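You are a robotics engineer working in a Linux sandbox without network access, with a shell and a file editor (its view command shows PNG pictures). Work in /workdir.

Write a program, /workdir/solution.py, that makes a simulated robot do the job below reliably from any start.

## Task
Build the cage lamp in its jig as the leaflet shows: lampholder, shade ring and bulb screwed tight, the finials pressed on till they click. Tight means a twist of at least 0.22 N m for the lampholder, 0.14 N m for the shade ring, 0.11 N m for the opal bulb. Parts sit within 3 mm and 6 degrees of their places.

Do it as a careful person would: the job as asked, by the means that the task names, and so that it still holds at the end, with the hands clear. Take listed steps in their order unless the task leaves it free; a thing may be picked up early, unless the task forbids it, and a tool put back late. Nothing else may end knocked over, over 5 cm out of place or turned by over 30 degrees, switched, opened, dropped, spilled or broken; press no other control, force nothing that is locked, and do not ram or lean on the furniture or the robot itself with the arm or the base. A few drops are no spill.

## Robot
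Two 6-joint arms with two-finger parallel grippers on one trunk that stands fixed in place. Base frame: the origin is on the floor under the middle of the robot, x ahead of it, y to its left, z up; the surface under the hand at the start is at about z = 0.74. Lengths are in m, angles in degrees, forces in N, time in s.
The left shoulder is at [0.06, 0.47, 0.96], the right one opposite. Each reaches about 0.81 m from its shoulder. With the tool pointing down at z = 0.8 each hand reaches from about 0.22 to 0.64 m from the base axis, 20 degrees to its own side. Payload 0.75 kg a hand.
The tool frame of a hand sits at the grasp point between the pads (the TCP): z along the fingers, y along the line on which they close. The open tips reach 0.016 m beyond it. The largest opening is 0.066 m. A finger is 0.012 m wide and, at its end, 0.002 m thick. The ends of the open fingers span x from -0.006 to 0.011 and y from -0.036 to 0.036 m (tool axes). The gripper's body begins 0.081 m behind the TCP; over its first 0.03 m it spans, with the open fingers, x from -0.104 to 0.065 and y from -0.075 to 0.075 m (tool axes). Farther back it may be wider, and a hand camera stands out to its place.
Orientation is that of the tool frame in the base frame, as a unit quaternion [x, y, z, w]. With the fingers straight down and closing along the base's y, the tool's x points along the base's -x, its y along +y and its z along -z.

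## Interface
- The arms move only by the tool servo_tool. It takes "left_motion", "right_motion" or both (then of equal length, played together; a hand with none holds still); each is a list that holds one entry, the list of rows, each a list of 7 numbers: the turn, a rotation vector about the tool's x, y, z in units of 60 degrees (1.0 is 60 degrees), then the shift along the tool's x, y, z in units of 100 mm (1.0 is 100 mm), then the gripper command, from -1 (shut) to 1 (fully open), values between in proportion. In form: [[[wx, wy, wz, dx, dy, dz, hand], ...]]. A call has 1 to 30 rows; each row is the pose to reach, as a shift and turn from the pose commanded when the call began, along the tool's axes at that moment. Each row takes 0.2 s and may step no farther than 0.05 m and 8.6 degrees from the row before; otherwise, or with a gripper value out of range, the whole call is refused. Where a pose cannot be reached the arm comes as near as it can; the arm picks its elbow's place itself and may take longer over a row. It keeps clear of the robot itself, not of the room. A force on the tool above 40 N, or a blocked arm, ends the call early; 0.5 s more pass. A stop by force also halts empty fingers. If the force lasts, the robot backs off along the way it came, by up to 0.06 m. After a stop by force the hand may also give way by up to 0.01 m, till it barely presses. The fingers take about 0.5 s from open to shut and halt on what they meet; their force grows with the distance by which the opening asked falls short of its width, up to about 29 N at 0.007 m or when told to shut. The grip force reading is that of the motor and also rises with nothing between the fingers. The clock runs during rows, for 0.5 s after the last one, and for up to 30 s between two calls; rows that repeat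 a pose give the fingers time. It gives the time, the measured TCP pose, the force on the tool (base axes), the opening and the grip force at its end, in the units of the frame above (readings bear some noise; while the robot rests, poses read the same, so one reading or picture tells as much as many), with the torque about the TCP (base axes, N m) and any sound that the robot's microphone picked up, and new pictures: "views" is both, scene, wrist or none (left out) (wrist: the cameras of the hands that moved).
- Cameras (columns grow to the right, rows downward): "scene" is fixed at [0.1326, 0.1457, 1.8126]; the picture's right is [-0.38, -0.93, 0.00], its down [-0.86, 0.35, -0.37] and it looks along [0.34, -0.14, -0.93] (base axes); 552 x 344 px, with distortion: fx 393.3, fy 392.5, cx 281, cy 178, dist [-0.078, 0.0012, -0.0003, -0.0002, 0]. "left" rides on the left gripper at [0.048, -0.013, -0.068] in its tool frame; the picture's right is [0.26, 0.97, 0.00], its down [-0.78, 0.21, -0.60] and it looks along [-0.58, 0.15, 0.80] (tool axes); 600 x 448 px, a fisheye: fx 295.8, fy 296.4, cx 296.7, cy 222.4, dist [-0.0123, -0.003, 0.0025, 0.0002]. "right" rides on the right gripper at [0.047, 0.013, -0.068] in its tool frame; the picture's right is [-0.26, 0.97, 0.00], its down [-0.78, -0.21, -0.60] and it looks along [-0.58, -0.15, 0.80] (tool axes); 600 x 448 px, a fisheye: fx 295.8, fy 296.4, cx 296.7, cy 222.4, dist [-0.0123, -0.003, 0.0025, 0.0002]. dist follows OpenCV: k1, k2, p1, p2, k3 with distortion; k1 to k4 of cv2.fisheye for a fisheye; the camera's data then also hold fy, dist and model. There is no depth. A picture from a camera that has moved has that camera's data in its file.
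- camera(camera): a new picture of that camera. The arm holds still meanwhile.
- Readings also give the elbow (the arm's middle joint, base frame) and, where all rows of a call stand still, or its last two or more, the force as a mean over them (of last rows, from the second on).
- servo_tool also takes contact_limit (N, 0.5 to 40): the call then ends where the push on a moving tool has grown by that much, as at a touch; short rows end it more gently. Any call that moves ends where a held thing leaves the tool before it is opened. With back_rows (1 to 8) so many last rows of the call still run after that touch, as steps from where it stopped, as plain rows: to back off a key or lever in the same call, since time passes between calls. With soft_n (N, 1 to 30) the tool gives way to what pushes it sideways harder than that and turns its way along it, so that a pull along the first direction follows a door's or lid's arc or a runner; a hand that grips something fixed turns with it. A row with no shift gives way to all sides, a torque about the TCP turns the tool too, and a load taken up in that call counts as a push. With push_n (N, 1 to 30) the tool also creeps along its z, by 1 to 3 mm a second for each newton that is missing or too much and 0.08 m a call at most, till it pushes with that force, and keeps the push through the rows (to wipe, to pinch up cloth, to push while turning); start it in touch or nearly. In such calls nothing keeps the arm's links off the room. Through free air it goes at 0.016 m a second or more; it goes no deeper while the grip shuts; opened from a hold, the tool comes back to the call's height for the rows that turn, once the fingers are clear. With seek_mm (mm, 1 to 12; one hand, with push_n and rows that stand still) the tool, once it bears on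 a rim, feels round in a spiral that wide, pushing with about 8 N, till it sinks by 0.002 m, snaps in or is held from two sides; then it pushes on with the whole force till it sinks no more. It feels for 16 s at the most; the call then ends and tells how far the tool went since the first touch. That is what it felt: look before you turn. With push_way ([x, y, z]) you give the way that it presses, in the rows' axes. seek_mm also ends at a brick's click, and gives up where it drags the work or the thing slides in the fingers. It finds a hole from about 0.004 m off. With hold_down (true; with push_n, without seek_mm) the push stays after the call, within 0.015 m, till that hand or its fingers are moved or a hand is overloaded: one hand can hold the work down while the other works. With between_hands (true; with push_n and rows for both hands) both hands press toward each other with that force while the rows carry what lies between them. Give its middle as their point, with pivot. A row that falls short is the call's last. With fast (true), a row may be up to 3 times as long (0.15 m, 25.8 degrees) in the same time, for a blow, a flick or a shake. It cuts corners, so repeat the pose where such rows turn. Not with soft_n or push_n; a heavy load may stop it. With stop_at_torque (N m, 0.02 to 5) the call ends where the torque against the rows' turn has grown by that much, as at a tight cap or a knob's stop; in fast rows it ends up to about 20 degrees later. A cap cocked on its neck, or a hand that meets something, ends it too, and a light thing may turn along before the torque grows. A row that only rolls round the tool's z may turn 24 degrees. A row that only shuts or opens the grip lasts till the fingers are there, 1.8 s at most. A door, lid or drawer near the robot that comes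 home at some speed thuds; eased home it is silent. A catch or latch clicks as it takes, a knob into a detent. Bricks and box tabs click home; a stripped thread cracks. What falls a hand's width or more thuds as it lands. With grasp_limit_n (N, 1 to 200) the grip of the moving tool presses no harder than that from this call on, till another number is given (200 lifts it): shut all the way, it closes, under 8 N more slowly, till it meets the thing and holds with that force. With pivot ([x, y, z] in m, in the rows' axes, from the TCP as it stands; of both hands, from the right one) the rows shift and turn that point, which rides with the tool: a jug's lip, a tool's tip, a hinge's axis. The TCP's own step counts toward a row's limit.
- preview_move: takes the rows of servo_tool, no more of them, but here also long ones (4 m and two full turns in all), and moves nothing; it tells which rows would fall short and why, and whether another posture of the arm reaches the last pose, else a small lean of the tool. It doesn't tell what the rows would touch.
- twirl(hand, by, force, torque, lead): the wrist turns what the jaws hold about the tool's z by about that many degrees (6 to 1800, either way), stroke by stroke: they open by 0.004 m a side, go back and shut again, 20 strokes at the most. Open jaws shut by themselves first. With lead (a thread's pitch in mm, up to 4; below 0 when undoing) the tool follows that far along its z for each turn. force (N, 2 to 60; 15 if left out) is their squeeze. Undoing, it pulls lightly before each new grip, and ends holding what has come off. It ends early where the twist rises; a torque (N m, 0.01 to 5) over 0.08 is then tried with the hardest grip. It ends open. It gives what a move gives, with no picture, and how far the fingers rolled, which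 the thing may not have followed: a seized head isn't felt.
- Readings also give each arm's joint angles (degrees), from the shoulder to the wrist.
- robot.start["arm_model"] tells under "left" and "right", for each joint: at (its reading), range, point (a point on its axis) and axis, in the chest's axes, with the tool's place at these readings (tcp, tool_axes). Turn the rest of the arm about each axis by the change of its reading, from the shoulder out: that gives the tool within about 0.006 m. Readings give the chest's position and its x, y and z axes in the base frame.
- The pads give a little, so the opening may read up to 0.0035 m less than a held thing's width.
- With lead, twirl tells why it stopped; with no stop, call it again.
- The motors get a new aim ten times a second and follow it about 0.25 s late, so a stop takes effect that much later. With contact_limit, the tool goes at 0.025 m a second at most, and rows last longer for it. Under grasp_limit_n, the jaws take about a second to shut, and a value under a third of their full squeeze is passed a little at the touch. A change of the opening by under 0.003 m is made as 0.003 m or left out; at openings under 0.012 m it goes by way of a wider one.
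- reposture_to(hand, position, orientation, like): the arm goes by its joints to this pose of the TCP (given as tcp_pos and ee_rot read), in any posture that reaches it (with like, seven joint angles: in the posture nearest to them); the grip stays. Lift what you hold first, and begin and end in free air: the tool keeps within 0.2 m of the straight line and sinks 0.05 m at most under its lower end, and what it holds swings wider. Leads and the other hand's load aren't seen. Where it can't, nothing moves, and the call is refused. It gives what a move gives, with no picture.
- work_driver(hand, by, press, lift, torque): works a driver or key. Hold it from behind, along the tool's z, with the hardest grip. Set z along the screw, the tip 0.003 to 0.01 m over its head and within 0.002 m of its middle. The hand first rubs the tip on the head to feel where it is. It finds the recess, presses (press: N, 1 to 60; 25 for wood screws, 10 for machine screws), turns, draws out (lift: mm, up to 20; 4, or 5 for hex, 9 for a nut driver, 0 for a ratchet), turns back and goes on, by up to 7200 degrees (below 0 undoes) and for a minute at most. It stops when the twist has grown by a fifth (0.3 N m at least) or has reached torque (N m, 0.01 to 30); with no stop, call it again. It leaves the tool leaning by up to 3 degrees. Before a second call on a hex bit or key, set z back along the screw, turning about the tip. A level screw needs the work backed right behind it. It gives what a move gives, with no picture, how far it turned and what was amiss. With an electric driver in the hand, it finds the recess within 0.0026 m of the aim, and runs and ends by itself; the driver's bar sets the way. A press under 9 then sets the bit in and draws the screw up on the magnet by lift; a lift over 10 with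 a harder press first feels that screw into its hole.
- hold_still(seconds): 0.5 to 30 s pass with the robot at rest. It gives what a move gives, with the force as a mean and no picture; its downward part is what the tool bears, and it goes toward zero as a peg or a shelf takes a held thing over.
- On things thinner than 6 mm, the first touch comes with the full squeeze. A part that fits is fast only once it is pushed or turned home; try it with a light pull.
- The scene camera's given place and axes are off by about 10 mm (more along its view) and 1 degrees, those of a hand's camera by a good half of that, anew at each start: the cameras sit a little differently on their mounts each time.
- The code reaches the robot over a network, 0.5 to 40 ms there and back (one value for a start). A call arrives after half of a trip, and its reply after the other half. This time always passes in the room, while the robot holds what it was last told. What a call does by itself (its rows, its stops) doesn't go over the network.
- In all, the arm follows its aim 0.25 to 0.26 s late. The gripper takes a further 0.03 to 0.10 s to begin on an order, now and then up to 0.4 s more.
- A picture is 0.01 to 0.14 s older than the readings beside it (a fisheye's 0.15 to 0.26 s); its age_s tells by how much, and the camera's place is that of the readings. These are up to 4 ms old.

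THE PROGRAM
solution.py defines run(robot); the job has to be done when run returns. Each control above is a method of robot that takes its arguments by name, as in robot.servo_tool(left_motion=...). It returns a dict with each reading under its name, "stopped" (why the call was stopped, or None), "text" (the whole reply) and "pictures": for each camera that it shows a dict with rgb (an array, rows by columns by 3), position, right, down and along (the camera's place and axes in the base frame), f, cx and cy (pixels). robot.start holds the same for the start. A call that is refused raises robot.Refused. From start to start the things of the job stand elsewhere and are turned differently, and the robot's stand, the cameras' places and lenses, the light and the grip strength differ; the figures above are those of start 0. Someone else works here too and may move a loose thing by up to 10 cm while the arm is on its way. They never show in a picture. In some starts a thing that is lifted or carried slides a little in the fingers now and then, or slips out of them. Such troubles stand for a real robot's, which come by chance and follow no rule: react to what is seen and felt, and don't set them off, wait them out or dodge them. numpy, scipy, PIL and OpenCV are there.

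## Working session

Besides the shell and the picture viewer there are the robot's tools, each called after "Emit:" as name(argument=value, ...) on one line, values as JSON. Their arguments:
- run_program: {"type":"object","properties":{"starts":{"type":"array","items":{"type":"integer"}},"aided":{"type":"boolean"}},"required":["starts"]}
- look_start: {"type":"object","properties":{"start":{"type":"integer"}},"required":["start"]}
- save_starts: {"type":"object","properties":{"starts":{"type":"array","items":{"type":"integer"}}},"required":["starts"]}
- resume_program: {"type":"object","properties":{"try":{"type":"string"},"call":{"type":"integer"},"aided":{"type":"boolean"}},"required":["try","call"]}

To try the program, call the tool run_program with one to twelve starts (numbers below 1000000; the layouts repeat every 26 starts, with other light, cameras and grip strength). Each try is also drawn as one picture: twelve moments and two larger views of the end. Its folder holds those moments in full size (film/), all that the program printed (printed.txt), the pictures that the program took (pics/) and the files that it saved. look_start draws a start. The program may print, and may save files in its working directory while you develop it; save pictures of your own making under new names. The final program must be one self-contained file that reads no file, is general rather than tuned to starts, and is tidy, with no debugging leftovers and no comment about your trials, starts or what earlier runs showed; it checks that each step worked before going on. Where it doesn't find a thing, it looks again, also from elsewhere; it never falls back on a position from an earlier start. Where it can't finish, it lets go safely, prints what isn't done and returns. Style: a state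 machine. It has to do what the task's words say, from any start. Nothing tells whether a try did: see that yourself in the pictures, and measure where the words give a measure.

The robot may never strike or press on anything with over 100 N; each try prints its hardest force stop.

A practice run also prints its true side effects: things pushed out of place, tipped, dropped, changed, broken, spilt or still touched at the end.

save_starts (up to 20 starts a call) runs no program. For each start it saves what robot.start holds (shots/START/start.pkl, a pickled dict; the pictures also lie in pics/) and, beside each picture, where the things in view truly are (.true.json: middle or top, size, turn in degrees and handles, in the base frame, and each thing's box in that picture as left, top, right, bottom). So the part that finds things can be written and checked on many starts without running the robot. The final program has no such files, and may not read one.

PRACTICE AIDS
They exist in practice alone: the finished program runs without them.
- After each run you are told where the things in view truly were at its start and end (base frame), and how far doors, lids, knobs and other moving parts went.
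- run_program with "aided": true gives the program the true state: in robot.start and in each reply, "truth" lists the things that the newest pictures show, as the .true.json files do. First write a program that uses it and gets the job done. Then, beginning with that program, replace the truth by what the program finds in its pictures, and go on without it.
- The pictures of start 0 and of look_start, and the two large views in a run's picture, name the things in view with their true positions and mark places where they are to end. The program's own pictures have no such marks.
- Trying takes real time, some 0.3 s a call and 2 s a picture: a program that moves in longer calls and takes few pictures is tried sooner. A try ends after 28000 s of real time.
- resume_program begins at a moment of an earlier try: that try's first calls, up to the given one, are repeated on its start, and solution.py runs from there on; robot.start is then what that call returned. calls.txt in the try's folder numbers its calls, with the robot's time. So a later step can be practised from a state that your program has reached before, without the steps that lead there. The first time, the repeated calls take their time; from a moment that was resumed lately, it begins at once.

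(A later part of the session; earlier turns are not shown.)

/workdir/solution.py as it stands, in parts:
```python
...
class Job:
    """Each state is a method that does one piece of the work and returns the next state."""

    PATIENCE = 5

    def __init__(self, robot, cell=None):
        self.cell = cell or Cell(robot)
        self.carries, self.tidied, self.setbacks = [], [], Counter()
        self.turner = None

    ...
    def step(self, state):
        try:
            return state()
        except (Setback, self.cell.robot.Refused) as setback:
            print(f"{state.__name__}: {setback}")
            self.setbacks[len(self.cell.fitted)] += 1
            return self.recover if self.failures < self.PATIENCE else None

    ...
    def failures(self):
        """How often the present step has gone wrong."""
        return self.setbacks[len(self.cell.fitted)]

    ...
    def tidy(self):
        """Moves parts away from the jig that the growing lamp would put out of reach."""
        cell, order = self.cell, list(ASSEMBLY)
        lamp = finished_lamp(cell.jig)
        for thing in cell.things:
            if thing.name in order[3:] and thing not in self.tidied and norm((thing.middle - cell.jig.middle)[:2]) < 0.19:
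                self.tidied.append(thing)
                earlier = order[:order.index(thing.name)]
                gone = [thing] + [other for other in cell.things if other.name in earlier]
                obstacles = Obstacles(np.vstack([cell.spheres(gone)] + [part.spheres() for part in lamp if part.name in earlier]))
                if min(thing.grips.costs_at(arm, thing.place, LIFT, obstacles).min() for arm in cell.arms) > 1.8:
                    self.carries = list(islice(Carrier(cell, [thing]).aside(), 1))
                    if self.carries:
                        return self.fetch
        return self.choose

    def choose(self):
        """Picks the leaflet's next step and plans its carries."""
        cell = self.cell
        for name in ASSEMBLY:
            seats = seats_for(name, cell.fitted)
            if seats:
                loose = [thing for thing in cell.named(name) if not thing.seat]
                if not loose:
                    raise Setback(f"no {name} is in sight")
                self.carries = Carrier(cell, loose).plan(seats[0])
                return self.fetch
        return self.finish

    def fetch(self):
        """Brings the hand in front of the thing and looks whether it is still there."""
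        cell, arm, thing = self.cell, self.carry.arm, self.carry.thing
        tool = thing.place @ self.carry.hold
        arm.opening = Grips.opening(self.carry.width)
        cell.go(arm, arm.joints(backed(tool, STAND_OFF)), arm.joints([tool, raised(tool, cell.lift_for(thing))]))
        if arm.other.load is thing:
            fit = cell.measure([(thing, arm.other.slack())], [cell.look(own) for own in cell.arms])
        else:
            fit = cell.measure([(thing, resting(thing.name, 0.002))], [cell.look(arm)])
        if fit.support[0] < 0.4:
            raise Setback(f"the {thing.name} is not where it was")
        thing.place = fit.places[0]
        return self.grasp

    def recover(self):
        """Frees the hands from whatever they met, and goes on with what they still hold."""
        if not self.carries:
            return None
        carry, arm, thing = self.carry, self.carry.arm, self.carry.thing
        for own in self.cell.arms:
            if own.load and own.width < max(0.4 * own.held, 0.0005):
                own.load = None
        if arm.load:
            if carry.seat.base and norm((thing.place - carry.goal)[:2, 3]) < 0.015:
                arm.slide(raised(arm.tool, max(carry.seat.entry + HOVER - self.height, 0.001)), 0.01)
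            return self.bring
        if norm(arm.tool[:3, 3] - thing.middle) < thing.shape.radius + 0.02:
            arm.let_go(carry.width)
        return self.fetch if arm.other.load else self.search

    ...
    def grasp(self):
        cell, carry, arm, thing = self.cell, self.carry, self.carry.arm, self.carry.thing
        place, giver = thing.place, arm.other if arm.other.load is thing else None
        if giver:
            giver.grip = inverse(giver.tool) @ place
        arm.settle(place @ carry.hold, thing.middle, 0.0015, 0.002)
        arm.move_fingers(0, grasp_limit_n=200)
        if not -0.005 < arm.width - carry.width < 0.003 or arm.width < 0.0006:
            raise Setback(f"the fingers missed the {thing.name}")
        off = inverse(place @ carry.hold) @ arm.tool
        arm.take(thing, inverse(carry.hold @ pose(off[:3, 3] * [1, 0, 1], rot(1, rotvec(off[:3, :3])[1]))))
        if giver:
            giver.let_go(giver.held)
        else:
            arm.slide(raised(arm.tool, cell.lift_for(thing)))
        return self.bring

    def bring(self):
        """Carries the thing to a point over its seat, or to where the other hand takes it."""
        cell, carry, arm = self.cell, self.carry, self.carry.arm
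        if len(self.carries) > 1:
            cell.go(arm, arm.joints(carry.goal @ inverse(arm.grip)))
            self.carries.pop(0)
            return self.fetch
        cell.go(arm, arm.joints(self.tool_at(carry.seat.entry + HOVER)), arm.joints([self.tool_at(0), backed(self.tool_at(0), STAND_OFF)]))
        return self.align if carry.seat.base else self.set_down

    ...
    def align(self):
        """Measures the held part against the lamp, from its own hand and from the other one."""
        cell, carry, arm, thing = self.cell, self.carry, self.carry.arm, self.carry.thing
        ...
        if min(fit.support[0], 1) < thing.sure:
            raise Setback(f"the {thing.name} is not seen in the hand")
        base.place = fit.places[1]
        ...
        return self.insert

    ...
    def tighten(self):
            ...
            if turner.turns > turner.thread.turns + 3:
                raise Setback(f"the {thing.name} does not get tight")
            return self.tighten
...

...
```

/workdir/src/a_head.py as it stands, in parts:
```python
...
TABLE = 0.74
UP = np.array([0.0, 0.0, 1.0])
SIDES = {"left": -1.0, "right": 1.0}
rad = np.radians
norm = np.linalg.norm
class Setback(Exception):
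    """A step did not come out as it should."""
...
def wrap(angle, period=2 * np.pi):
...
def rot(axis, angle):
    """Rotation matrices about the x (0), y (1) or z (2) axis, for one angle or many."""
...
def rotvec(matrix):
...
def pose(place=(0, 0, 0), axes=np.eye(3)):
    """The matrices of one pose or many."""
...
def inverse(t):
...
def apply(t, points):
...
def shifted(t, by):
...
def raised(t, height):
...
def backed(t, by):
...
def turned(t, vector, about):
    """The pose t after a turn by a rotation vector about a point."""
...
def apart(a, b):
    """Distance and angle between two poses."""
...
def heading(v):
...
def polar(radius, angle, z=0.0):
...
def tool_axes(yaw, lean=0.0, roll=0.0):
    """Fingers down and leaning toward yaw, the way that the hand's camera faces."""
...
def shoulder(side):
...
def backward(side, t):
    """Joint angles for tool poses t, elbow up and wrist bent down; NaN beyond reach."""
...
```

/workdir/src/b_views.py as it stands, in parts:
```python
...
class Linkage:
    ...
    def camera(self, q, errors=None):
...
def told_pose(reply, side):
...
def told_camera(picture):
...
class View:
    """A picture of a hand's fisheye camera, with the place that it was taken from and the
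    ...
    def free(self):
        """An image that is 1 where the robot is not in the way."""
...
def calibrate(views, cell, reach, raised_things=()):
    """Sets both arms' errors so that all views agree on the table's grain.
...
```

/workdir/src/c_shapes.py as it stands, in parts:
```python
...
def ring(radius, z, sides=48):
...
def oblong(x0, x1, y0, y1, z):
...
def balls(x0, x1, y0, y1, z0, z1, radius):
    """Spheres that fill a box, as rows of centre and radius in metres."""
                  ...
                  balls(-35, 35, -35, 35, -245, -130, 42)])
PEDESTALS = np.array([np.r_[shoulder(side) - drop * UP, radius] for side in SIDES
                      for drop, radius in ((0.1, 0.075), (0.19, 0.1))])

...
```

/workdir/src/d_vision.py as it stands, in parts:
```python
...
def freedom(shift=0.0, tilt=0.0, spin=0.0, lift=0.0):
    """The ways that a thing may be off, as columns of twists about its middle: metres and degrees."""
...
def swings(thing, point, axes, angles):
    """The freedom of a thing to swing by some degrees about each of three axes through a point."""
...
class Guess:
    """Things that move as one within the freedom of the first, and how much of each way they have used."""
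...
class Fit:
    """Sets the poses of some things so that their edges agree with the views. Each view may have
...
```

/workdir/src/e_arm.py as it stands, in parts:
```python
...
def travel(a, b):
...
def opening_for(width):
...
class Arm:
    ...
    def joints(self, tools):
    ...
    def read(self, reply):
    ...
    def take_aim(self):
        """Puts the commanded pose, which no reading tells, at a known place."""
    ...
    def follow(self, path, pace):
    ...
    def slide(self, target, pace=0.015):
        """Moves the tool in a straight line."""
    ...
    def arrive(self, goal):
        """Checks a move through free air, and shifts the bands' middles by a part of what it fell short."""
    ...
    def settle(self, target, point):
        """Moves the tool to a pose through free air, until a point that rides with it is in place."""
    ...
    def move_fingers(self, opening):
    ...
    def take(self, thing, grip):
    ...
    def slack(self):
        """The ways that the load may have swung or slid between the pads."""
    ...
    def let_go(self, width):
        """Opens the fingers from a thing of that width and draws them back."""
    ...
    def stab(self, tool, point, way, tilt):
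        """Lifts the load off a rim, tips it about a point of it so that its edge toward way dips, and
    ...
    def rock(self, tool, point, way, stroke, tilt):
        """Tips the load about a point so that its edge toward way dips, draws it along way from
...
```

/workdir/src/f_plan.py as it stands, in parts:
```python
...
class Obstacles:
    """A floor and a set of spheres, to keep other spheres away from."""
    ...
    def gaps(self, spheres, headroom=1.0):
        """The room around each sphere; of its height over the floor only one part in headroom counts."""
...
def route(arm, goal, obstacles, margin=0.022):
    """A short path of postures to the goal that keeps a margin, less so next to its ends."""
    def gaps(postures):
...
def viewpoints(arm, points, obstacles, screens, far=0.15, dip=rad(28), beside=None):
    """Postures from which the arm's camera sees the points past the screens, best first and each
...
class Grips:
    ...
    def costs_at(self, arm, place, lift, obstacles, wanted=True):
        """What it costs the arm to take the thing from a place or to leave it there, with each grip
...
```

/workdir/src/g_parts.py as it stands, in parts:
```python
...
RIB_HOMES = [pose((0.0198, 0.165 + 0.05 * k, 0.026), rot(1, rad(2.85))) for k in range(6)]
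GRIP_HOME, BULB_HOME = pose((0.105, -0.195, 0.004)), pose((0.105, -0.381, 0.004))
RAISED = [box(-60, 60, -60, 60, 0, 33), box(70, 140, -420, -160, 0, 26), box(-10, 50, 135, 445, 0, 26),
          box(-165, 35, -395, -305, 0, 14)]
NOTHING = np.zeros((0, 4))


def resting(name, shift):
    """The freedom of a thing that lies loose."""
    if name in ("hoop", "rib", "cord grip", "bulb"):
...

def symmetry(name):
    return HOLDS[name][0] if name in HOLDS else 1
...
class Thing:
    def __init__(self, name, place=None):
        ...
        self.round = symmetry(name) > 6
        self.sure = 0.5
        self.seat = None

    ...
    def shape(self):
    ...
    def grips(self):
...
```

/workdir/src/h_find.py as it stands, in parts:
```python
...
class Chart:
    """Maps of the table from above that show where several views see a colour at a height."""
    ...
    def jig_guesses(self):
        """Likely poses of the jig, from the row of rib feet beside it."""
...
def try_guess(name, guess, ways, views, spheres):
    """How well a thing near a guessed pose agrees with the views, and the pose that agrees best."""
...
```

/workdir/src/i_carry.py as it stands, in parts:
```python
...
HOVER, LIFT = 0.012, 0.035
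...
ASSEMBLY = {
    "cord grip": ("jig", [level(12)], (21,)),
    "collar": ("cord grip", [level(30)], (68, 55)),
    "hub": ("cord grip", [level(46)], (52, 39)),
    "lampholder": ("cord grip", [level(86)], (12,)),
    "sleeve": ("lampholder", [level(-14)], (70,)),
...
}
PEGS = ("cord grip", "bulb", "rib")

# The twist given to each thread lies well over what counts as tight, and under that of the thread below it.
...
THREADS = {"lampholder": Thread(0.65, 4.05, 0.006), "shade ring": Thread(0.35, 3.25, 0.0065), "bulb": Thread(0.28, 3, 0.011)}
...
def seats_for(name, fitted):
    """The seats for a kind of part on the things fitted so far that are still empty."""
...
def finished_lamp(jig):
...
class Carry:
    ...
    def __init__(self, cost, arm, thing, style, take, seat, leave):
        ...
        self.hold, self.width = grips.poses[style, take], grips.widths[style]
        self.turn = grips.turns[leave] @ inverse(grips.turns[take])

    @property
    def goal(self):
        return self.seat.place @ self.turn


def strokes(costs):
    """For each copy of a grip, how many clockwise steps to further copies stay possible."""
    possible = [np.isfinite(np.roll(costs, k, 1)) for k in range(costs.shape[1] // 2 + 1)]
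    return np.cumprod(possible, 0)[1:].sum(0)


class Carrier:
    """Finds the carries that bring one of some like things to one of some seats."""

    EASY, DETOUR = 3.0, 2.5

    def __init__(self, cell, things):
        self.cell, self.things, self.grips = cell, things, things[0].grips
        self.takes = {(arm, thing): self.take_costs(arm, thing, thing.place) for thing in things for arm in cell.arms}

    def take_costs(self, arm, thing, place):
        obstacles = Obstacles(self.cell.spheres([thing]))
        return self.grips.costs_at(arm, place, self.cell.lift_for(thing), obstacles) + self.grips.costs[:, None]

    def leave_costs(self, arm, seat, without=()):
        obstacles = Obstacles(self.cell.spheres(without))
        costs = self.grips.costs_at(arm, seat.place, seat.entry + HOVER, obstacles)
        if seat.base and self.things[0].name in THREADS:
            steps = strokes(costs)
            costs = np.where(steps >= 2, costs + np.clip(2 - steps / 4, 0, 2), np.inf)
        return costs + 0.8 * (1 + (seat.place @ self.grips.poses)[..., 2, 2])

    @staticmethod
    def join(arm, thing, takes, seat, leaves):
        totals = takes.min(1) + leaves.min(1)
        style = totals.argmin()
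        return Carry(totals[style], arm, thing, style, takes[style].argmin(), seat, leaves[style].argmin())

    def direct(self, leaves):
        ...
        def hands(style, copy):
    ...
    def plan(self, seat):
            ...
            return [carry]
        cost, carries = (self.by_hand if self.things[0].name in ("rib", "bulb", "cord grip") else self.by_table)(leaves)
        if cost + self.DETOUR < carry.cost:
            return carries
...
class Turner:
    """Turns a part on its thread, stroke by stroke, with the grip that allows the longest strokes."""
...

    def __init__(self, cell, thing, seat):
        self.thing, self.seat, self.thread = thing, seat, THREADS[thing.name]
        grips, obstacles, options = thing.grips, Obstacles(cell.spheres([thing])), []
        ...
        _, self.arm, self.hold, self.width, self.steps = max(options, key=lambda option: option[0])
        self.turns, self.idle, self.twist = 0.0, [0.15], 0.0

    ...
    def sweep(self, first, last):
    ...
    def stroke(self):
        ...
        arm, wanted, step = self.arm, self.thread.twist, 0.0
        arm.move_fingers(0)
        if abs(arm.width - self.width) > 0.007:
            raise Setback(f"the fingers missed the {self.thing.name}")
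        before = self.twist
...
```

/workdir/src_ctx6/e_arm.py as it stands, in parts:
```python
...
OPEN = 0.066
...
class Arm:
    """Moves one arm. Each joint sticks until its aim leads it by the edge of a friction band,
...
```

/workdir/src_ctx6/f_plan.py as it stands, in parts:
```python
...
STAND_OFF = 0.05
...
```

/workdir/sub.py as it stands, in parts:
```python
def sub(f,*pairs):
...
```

```bash
cd /workdir; cat > src/j_cell.py <<'P'
# -------------------------------------------------------------------- cell

# Poses of a hand over the table: x, distance to its own side, z, and inward yaw and lean.
SURVEY = [(0.44, 0.42, 1.06, -5, -8), (0.42, 0.52, 1.04, 80, 10), (0.46, 0.24, 1.07, 20, 0),
          (0.38, 0.10, 1.04, -70, -12), (0.29, 0.14, 1.04, 5, -5), (0.42, 0.06, 1.03, 45, 25)]
PARK = (0.27, 0.42, 1.07, 20, 0)
STEM = ("cord grip", "hub", "lampholder", "shade ring", "bulb")


def posture(side, x, y, z, yaw, lean):
    s = SIDES[side]
    return backward(side, pose([x, -s * y, z], tool_axes(s * rad(yaw), rad(lean))))


class Cell:
    """The robot and what it knows of the things on the table."""

    def __init__(self, robot):
        self.robot, self.things, self.heard = robot, [], ""
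        self.floor, self.sway = 0.96, np.eye(4)
        self.arms = [Arm(self, side) for side in SIDES]
        for arm in self.arms:
            arm.read(robot.start)
            arm.linkage.mount = inverse(told_pose(robot.start, arm.side)) @ told_camera(robot.start["pictures"][arm.side])

    def call(self, name, **arguments):
        reply = getattr(self.robot, name)(**arguments)
        for arm in self.arms:
            arm.read(reply)
        self.heard += reply["text"]
        return reply

    def look(self, arm):
        return View(arm, self.robot.camera(camera=arm.side)["pictures"][arm.side])

    def named(self, name):
        return [thing for thing in self.things if thing.name == name]

    @property
    def jig(self):
        return self.named("jig")[0]

    @property
    def fitted(self):
        return self.named("jig") + [thing for thing in self.things if thing.seat]

    def spheres(self, without=()):
        return np.vstack([BODY] + [thing.spheres() for thing in self.things if thing not in without])

    def lift_for(self, thing):
        """How far a thing has to rise to come free."""
        for seat in seats_for(thing.name, self.fitted):
            off = apply(inverse(seat.place), thing.place[:3, 3])
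            if norm(off[:2]) < 0.015:
                return max(seat.entry + HOVER - off[2], 0.003)
        return LIFT

    def free_spots(self, radius):
        """Clear places on the table that both hands reach, best first."""
        spots = apply(self.jig.place, np.stack(np.meshgrid(np.arange(-0.19, 0.12, 0.02), np.arange(-0.3, 0.4, 0.02), 0), -1).reshape(-1, 3))
        room = cKDTree(self.spheres()[:, :2]).query(spots[:, :2])[0] - radius
        reach = np.max([norm(spots[:, :2] - shoulder(side)[:2], axis=1) for side in SIDES], 0)
        costs = np.maximum(reach, 0.58) - np.minimum(room, 0.07) - 0.7 * np.minimum(norm(spots - self.jig.place[:3, 3], axis=1), 0.2)
        return [pose(spots[k]) for k in np.argsort(costs) if room[k] > 0.03]

    def path_to(self, arm, goal, margin=0.022):
        without = [own.load for own in self.arms]
        return route(arm, goal, Obstacles(np.vstack([self.spheres(without), arm.other.spheres()]), self.floor), margin)

    def go(self, arm, goal, then=()):
        """Takes an arm to a posture. The other arm makes room for that and for the postures to follow."""
        other, idle = arm.other, posture(arm.other.side, *PARK)
        movable = not other.load and travel(other.q, idle) > 0.03
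        crowded = Obstacles(other.spheres(), 0).gaps(arm.spheres(np.array([goal, *then]))).min() < 0.02
        path = None if crowded and movable else self.path_to(arm, goal)
        if path is None and movable:
            self.go_alone(other, idle)
        self.go_alone(arm, goal, path)

    def go_alone(self, arm, goal, path=None):
        for margin in (0.022, 0.008, 0.002):
            path = self.path_to(arm, goal, margin) if path is None else path
        if path is None:
            raise Setback(f"no path was found for the {arm.side} arm")
        arm.follow(path, 0.035 if arm.load else 0.045)
        arm.arrive(goal)

    def watch(self, arm, points, spared=NOTHING, **wishes):
        """Views of the points by an empty hand that keeps clear of the spared spheres: one, or none."""
        screens = np.vstack([self.spheres(), arm.other.spheres(loaded=False)])
        for _, goal in viewpoints(arm, points, Obstacles(np.vstack([screens, spared])), screens, **wishes)[:4]:
            with suppress(Stopped):
                if travel(goal, arm.q) < 0.001:
                    if arm.opening < OPEN:
                        arm.move_fingers(OPEN)
                    return [self.look(arm)]
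                path = self.path_to(arm, goal)
                if path is not None:
                    arm.opening = OPEN
                    self.go_alone(arm, goal, path)
                    return [self.look(arm)]
        return []

    def measure(self, guesses, views, drift=0.001, landmarks=()):
        return Fit(guesses, views, lambda thing: self.spheres([thing]), drift, landmarks)

    def move_lamp(self, move):
        self.sway = move @ self.sway
        for thing in self.fitted[1:]:
            thing.place = move @ thing.place

    def gauge(self, ways, views):
        """Measures things, each within its ways, against the jig and the lamp's stem, which may sway a little."""
        self.move_lamp(inverse(self.sway))
        jig, stem = self.jig, [thing for thing in self.fitted if thing.name in STEM]
        guesses = [Guess([thing], ways[thing]) for thing in ways] + [Guess([jig])]
        if stem:
            guesses.append(Guess(stem, np.hstack([swings(stem[0], jig.middle, np.eye(3), (0.4, 0.4, 1)), freedom(0.0003)])))
        fit = self.measure(guesses, views, 0.0016, [jig] + stem)
        self.move_lamp(guesses[-1].move)
        return fit

    def perch(self, thing, seat_place, rims, views):
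        """Puts a part where the views show it best: on its seat, or caught on a rim over it. Returns the support."""
        found = []
        for height in (0, *rims):
            thing.place = seat_place @ pose(height * UP)
            fit = self.gauge({thing: seated(thing)}, views)
            found.append((fit.support[thing], fit.places[thing]))
        support, thing.place = max(found, key=lambda fit: fit[0])
        return support

    def chart(self, views):
        corners = apply(self.jig.place, oblong(-0.235, 0.33, -0.64, 0.64, 0))[:, :2]
        return Chart(views, corners.min(0), corners.max(0))

    def candidates(self, name, chart, levels, most, ways):
        """Poses for a kind of thing that is not placed yet, each with its support, best first."""
        spheres = self.spheres()
        taken = self.spheres(self.named("racks") if max(levels) else ())
        found = [max((try_guess(name, guess, ways, chart.views, spheres) for guess in group), key=lambda fit: fit[0])
                 for group in chart.guesses(name, levels, most, taken)]
        return sorted(found, key=lambda fit: -fit[0] * (0.85 + 0.15 * fit[1][2, 2]))

    def adopt(self, name, found, count=1):
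        """Adds things at the best of the found poses that are sure enough and apart."""
        for support, place in found:
            thing = Thing(name, place)
            if (support > SURE and len(self.named(name)) < count
                    and all(norm(thing.middle - like.middle) > 0.014 for like in self.named(name))):
                self.things.append(thing)

    def look_round(self, point):
        """Views of the table about a point, from above and from several sides."""
        points = np.r_[point[:2], TABLE + 0.02] + np.vstack([ring(0.04, 0, 6), ring(0.1, 0, 12)])
        spared = balls(-120, 120, -120, 120, 0, 100, 50) + np.r_[point[:2], TABLE, 0]
        arm, views = min(self.arms, key=lambda arm: norm(shoulder(arm.side) - point)), []
        for _ in range(3):
            views += self.watch(arm, points, spared, far=0.24, dip=rad(55), beside=views[-1].eye if views else None)
        return views

    def find_again(self, name, views):
        """Looks for one more thing of a kind, and tells whether it was found."""
        count = len(self.named(name)) + 1
        if views:
            self.adopt(name, self.candidates(name, self.chart(views), [0, 0.012, 0.024], 6, resting(name, 0.004)), count)
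        return len(self.named(name)) == count

    def scan(self, rise=0.0):
        """Views of the whole table from both hands."""
        left, right = self.arms
        views = []
        for arm, stops in ((right, SURVEY[::-1]), (left, SURVEY)):
            for x, y, z, yaw, lean in stops:
                goal = posture(arm.side, x, y, z + rise, yaw, lean)
                if Obstacles(self.spheres()).gaps(arm.spheres(goal)).min() > 0.02:
                    self.go(arm, goal)
                    views.append(self.look(arm))
        return views

    def take_stock(self, views):
        """Calibrates the arms on views of the whole table, and finds the jig, the racks, the leaflet and the parts."""
        calibrate(views, 0.002, 20)
        calibrate(views, 0.0015, 6)
        self.adopt("jig", sorted((try_guess("jig", guess, freedom(0.004, spin=1.5), views, NOTHING)
                                  for guess in Chart(views, (0.25, -0.4), (0.7, 0.7)).jig_guesses()), key=lambda fit: -fit[0]))
        if not self.things:
            raise Setback("the jig was not found")
        jig, racks = self.jig, Thing("racks", self.jig.place)
        calibrate(views, 0.00125, 3, [apply(jig.place, corners.reshape(-1, 3) / 1000) for corners in RAISED])
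        racks.place = self.measure([Guess([racks], freedom(0.002, spin=0.7))], views).places[racks]
        jig.place = try_guess("jig", racks.place, freedom(0.001), views, NOTHING)[1]
        self.things.append(racks)
        chart, home = self.chart(views), racks.place
        self.adopt("leaflet", self.candidates("leaflet", chart, [0], 2, freedom(0.012, 1, 2)))
        self.adopt("rib", [try_guess("rib", home @ t, freedom(0.002, 1, 2, 0.001), views, self.spheres()) for t in RIB_HOMES], 6)
        self.adopt("cord grip", [try_guess("cord grip", home @ GRIP_HOME, freedom(0.002, 1, 5), views, self.spheres())])
        self.adopt("bulb", [try_guess("bulb", home @ BULB_HOME, freedom(0.002, 2, lift=0.002), views, self.spheres())])
        for name, height in (("hub", 0), ("hoop", 0.012), ("collar", 0), ("shade ring", 0.024), ("sleeve", 0), ("bulb", 0),
                             ("lampholder", 0.024), ("finial", 0)):
            count = 6 if name == "finial" else 1
            if not self.named(name):
                self.adopt(name, self.candidates(name, chart, [height], count + 1 + count // 3, resting(name, 0.004)), count)
        self.floor = TABLE
P
python - <<'P'
from sub import sub
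sub('src/c_shapes.py','PEDESTALS = np.array','BODY = np.array', '''                      for drop, radius in''','''                 for drop, radius in''')
sub('src/g_parts.py','''        self.sure = 0.5
''','',
'''NOTHING = np.zeros((0, 4))
''','''NOTHING = np.zeros((0, 4))

# Shares of a thing's outline that the pictures must show: to find it, and to find it again close by.
SURE, LIKELY = 0.5, 0.38
''',
'''def symmetry(name):''','''def seated(thing):
    """The freedom of a part on its seat."""
    if thing.name == "rib":
        return np.hstack([swings(thing, thing.place[:3, 3], thing.place[:3, :3], (1, 1.5, 2.5)), freedom(0.0005, lift=0.001)])
    return freedom(0.001, 1.5, 3, 0.002)


def symmetry(name):''')
sub('src/i_carry.py','''        cost, carries = (self.by_hand if self.things[0].name in ("rib", "bulb", "cord grip") else self.by_table)(leaves)
''','''        cost, carries = (self.by_hand if self.things[0].name in PEGS else self.by_table)(leaves)
''')
P
cat > src/k_job.py <<'P'
# ------------------------------------------------------------ state machine

class Job:
    """Each state is a method that does one piece of the work and returns the next state."""

    PATIENCE = 8

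    def __init__(self, robot, cell=None):
        self.cell = cell or Cell(robot)
        self.carries, self.tidied, self.setbacks = [], [], Counter()
        self.turner = self.wanted = None

    def run(self, state):
        while state:
            state = self.step(state)

    def step(self, state):
        try:
            return state()
        except (Setback, self.cell.robot.Refused) as setback:
            print(f"{state.__name__}: {setback}")
            self.setbacks[len(self.cell.fitted)] += 1
            return self.recover if self.failures < self.PATIENCE else self.finish

    @property
    def failures(self):
        """How often the present step has gone wrong."""
        return self.setbacks[len(self.cell.fitted)]

    @property
    def carry(self):
        return self.carries[0]

    def survey(self):
        """Looks over the table."""
        cell = self.cell
        for arm in cell.arms:
            arm.take_aim()
        cell.take_stock(cell.scan(0.01 * self.failures))
        return self.tidy

    def tidy(self):
        """Moves parts away from the jig that the growing lamp would put out of reach."""
        cell, order = self.cell, list(ASSEMBLY)
        lamp = finished_lamp(cell.jig)
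        for thing in cell.things:
            if (thing.name in order[3:] and not thing.seat and thing not in self.tidied
                    and norm((thing.middle - cell.jig.middle)[:2]) < 0.19):
                self.tidied.append(thing)
                earlier = order[:order.index(thing.name)]
                gone = [thing] + [other for other in cell.things if other.name in earlier]
                obstacles = Obstacles(np.vstack([cell.spheres(gone)] + [part.spheres() for part in lamp if part.name in earlier]))
                if min(thing.grips.costs_at(arm, thing.place, LIFT, obstacles).min() for arm in cell.arms) > 1.8:
                    self.carries = list(islice(Carrier(cell, [thing]).aside(), 1))
                    if self.carries:
                        return self.fetch
        return self.choose

    def choose(self):
        """Picks the leaflet's next step and plans its carries."""
        cell, self.carries, self.turner = self.cell, [], None
        for self.wanted in ASSEMBLY:
            seats = seats_for(self.wanted, cell.fitted)
            if seats:
                loose = [thing for thing in cell.named(self.wanted) if not thing.seat]
                if not loose:
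                    return self.search_table
                self.carries = Carrier(cell, loose).plan(seats[0])
                return self.fetch
        return self.finish

    def fetch(self):
        """Brings the hand in front of the thing and looks whether it is still there."""
        cell, carry = self.cell, self.carry
        arm, thing, tool = carry.arm, carry.thing, carry.thing.place @ carry.hold
        arm.opening = opening_for(carry.width)
        cell.go(arm, arm.joints(backed(tool, STAND_OFF)), arm.joints([tool, raised(tool, cell.lift_for(thing))]))
        if arm.other.load:
            ways = arm.other.slack() * (1 + min(self.failures, 2) / 2)
            fit = cell.measure([Guess([thing], ways)], [cell.look(arm), cell.look(arm.other)], 0.0016)
        else:
            fit = cell.measure([Guess([thing], resting(thing.name, 0.002))], [cell.look(arm)])
        if fit.support[thing] < LIKELY:
            self.lose(carry)
            raise Setback(f"the {thing.name} is not where it was")
        thing.place = shifted(fit.places[thing], fit.drifts[0])
        return self.grasp

    def grasp(self):
        """Closes the fingers on the thing and lifts it, or takes it over from the other hand."""
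        cell, carry = self.cell, self.carry
        arm, thing, place, giver = carry.arm, carry.thing, carry.thing.place, carry.arm.other
        if giver.load:
            giver.grip = inverse(giver.tool) @ place
        arm.settle(place @ carry.hold, thing.middle)
        arm.move_fingers(0)
        if not max(carry.width - 0.005, 0.002) < arm.width < carry.width + 0.003:
            self.lose(carry)
            raise Setback(f"the fingers missed the {thing.name}")
        off, lift = inverse(place @ carry.hold) @ arm.tool, cell.lift_for(thing)
        arm.take(thing, inverse(carry.hold @ pose(off[:3, 3] * [1, 0, 1], rot(1, rotvec(off[:3, :3])[1]))))
        if giver.load:
            giver.let_go(giver.held)
        else:
            arm.slide(raised(arm.tool, lift))
        return self.bring

    def bring(self):
        """Carries the thing to a point over its seat, or to where the other hand takes it."""
        cell, carry, arm = self.cell, self.carry, self.carry.arm
        if len(self.carries) > 1:
            cell.go(arm, arm.joints(carry.tool(0)))
            self.carries.pop(0)
            return self.fetch
        cell.go(arm, arm.joints(carry.tool(carry.seat.entry + HOVER)), arm.joints([carry.tool(0), backed(carry.tool(0), STAND_OFF)]))
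        return self.align if carry.seat.base else self.set_down

    def set_down(self):
        """Leaves the thing on the table."""
        carry = self.carry
        carry.arm.slide(carry.tool(-0.003), 0.008)
        carry.arm.let_go(carry.width)
        carry.thing.place = carry.goal
        return self.tidy

    def align(self):
        """Measures the held part against the lamp, from its own hand and from the other one."""
        cell, carry = self.cell, self.carry
        arm, thing, base = carry.arm, carry.thing, carry.seat.base
        ribs = cell.named("rib") if thing.name == "hoop" else [base] if base.name == "rib" else []
        spared = arm.spheres(arm.joints([carry.tool(0), backed(carry.tool(0), STAND_OFF)]), OPEN).reshape(-1, 4)
        views = [cell.look(arm)]
        for _ in range(1 + (self.failures > 0)):
            views += cell.watch(arm.other, carry.landmarks(ribs), spared, beside=views[-1].eye)
        fit = cell.gauge({thing: arm.slack() * (1 + min(self.failures, 3) / 2), **{rib: seated(rib) for rib in ribs}}, views)
        if fit.support[thing] < LIKELY:
            raise Setback(f"the {thing.name} is not seen in the hand")
        for rib in ribs:
            rib.place = fit.places[rib]
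        arm.take(thing, inverse(arm.tool) @ fit.places[thing])
        if thing.name == "hoop":
            carry.aim_at_pins(ribs)
        return self.insert

    def insert(self):
        """Lowers the part past each rim on its way and onto its seat."""
        carry, name = self.carry, self.carry.thing.name
        for rim in carry.seat.rims:
            if not carry.pass_rim(rim, self.failures):
                raise Setback(f"the {name} did not go in")
        if name == "finial":
            return self.press
        if not carry.sink_to(THREADS[name].travel if name in THREADS else 0):
            raise Setback(f"the {name} did not go all the way down")
        return self.screw if name in THREADS else self.release

    def press(self):
        """Presses the finial down, harder each time, until it clicks."""
        for force in (8, 15, 22, 28, 33):
            if "click" in self.cell.heard:
                break
            with suppress(Stopped):
                self.carry.arm.press(force)
        if "click" not in self.cell.heard:
            raise Setback("the finial did not click")
        return self.release

    def screw(self):
        """Leaves the part on its thread and takes the best grip for turning."""
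        cell, carry = self.cell, self.carry
        self.turner = turner = Turner(cell, carry.thing, carry.seat, self.turner.turns if self.turner else 0.0)
        if carry.arm.load:
            carry.arm.let_go(carry.width)
        carry.thing.place, arm = turner.place, turner.arm
        arm.opening = opening_for(turner.width)
        cell.go(arm, arm.joints(backed(turner.tool(0), STAND_OFF)), arm.joints(turner.sweep(0, turner.steps)))
        arm.slide(turner.tool(0))
        return self.tighten

    def tighten(self):
        """Gives the part one more stroke; it has to get tight after about the turns that its thread has."""
        carry, turner, thing = self.carry, self.turner, self.carry.thing
        if not turner.stroke():
            if turner.turns > turner.thread.turns + 3:
                self.lose(carry)
                raise Setback(f"the {thing.name} does not get tight")
            return self.tighten
        if turner.turns < turner.thread.turns - 1.5:
            raise Setback(f"the {thing.name} jams on its thread")
        thing.seat, thing.place = carry.seat, carry.goal
        self.carries = []
        turner.arm.let_go(turner.width)
        return self.choose

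    def release(self):
        """Leaves the part on its seat."""
        self.carry.arm.let_go(self.carry.width)
        return self.verify

    def verify(self):
        """Looks whether the part sits on its seat; if it seems not to, looks again from elsewhere."""
        cell, carry, thing = self.cell, self.carry, self.carry.thing
        views = [cell.look(arm) for arm in cell.arms]
        for arm in (*cell.arms, None):
            if cell.perch(thing, carry.goal, carry.seat.rims, views) > LIKELY and carry.height < 0.004:
                thing.seat, thing.place = carry.seat, thing.place if thing.name == "rib" else carry.goal
                return self.choose
            if arm:
                views = views[-2:] + cell.watch(arm, carry.landmarks(), beside=views[-1].eye)
        self.lose(carry)
        raise Setback(f"the {thing.name} is not on its seat")

    def lose(self, carry):
        """Notes that a thing is not where it was thought to be, unless the other hand has it."""
        carry.lost = not carry.arm.other.load

    def recover(self):
        """Frees the hands from whatever they met, and goes on with what they still hold."""
        cell = self.cell
        if not self.carries:
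            return self.choose if cell.things else self.survey
        carry = self.carry
        arm, thing = carry.arm, carry.thing
        for own in cell.arms:
            if own.emptied:
                own.load, carry.lost = None, True
        if arm.load:
            arm.slide(raised(arm.tool, cell.lift_for(thing) if carry.at_seat else 0.001), 0.01)
            return self.bring
        for own in cell.arms:
            if not own.load and norm(own.tool[:3, 3] - thing.middle) < thing.shape.radius + 0.02:
                own.troubles.append(own.q)
                own.let_go(carry.width)
        if arm.other.load:
            return self.fetch
        return self.search if carry.lost else self.screw if self.turner else self.choose

    def search(self):
        """Looks for a lost part: on the lamp if it was there, and on the table around its last place."""
        cell, carry, thing = self.cell, self.carry, self.carry.thing
        carry.lost, point = False, thing.middle
        if carry.at_seat:
            views = [view for arm in cell.arms for view in cell.watch(arm, carry.landmarks())]
            if cell.perch(thing, carry.goal, carry.seat.rims, views) > SURE:
                return self.choose
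        cell.things.remove(thing)
        self.carries = []
        cell.find_again(thing.name, cell.look_round(point))
        return self.choose

    def search_table(self):
        """Looks all over the table for the part that is wanted next."""
        if not self.cell.find_again(self.wanted, self.cell.scan(0.04 + 0.01 * self.failures)):
            raise Setback(f"no {self.wanted} was found")
        return self.choose

    def finish(self):
        """Clears the hands and tells what is not done."""
        cell = self.cell
        for arm in cell.arms:
            with suppress(Setback, cell.robot.Refused):
                cell.go(arm, posture(arm.side, *PARK))
        undone = Counter(name for name, (_, seats, _) in ASSEMBLY.items() for _ in range(6 if name == "finial" else len(seats)))
        undone -= Counter(thing.name for thing in cell.fitted)
        print("Not fitted: " + ", ".join(f"{count} x {name}" for name, count in undone.items()) if undone else "The lamp is built.")


def run(robot):
    job = Job(robot)
    job.run(job.survey)
P
python - <<'P'
from sub import sub
sub('src/i_carry.py',
'''        self.turn = grips.turns[leave] @ inverse(grips.turns[take])

    @property
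    def goal(self):
        return self.seat.place @ self.turn
''','''        self.turn = grips.turns[leave] @ inverse(grips.turns[take])
        self.lost = False

    @property
    def goal(self):
        return self.seat.place @ self.turn

    @property
    def height(self):
        """How far the thing is over its seat."""
        return (inverse(self.goal) @ self.thing.place)[2, 3]

    @property
    def at_seat(self):
        """Whether the thing is on its way down to a seat on the lamp."""
        return bool(self.seat.base) and norm((self.thing.place - self.goal)[:2, 3]) < 0.02 and self.height > -0.02

    def tool(self, height):
        """The pose of the tool at which its load is a height over its seat."""
        return self.goal @ pose(height * UP) @ inverse(self.arm.grip)

    def landmarks(self, ribs=()):
        """Points of the thing and of its base that a view should show, most of them near where the two meet."""
        points = np.vstack([apply(part.place, part.shape.points) for part in (self.thing, *(ribs or [self.seat.base]))])
        mouths = [apply(rib.place, PIN) for rib in ribs] or [apply(self.goal, self.seat.entry * UP)]
        order = np.argsort(norm(points[:, None] - mouths, axis=-1).min(1))
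        return points[order[np.int32(np.linspace(0, 1, 70, endpoint=False) ** 3 * len(points))]]

    def aim_at_pins(self, ribs):
        """Shifts and turns the hoop's goal so that its eyes, which are long outward, fit the pins best."""
        x, y, _ = apply(inverse(self.goal), [apply(rib.place, PIN) for rib in ribs]).T
        radii, angles = np.hypot(x, y), np.arctan2(y, x)
        slopes = np.vstack([np.c_[-np.sin(angles), np.cos(angles), radii], np.c_[np.cos(angles), np.sin(angles), 0 * radii]])
        x, y, spin = np.linalg.lstsq(slopes, np.r_[wrap(angles, rad(60)) * radii, radii - radii.mean()], rcond=None)[0]
        self.turn = self.turn @ pose((x, y, 0), rot(2, spin))

    def pass_rim(self, rim, failures):
        """Lowers the thing past a rim, with slanting stabs and then with rocking where it catches."""
        arm, name, mouth = self.arm, self.thing.name, apply(self.goal, rim * UP)
        if self.height > rim + 0.006:
            arm.slide(self.tool(rim + 0.003), 0.01)
            arm.arrive(arm.joints(self.tool(rim + 0.003)))
        arm.slide(self.tool(rim - 0.006), 0.004)
        outward = heading(mouth - shoulder(arm.side))
        sign, spread = (1 if name in PEGS else -1), 0.0008 + 0.0002 * min(failures, 3)
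        for attempt, (aside, twist) in enumerate(((0, 0), (1, 1), (-1, -1), (0.5, -1), (-0.5, 1))):
            if self.height < rim - 0.003:
                break
            tool = turned(self.tool(rim), (not self.thing.round) * rad(twist * (0.5 if name == "hoop" else 2)) * UP, mouth)
            if attempt < 2 or name in LIGHT:
                tool = shifted(tool, polar(aside * spread, outward + np.pi / 2))
                arm.stab(tool, mouth, polar(1, outward), 0 if name in ("hoop", "finial") else sign * rad(3))
            else:
                stroke = sign * np.array([-0.0025, 0.003 + 0.02 * (mouth[2] - TABLE - 0.033)])
                arm.rock(tool, mouth, polar(1, outward + rad(130 * attempt + 50 * failures - 260)), stroke, rad(4))
        return self.height < rim - 0.003

    def sink_to(self, height):
        """Pushes the thing down, harder each time, until it is felt at that height over its seat."""
        for beyond in (0.004, 0.009, 0.016):
            self.arm.slide(self.tool(height - beyond), 0.008)
            if self.height < height + 0.0035:
                return True
        return False
''',
'''PEGS = ("cord grip", "bulb", "rib")
''','''PEGS, LIGHT = ("cord grip", "bulb", "rib"), ("rib", "hoop", "finial")
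PIN = np.array([0.0357, 0, 0.1845])
''',
'def __init__(self, cell, thing, seat):\n        self.thing, self.seat, self.thread','def __init__(self, cell, thing, seat, turns):\n        self.thing, self.seat, self.thread',
'self.turns, self.idle, self.twist = 0.0, [0.15], 0.0','self.turns, self.idle, self.twist = turns, [0.15], 0.0')
sub('src/k_job.py','''        arm.move_fingers(0)
        if not max(''','''        arm.move_fingers(0)
        cell.heard = ""
        if not max(''')
P
```

```text
(no output)
```

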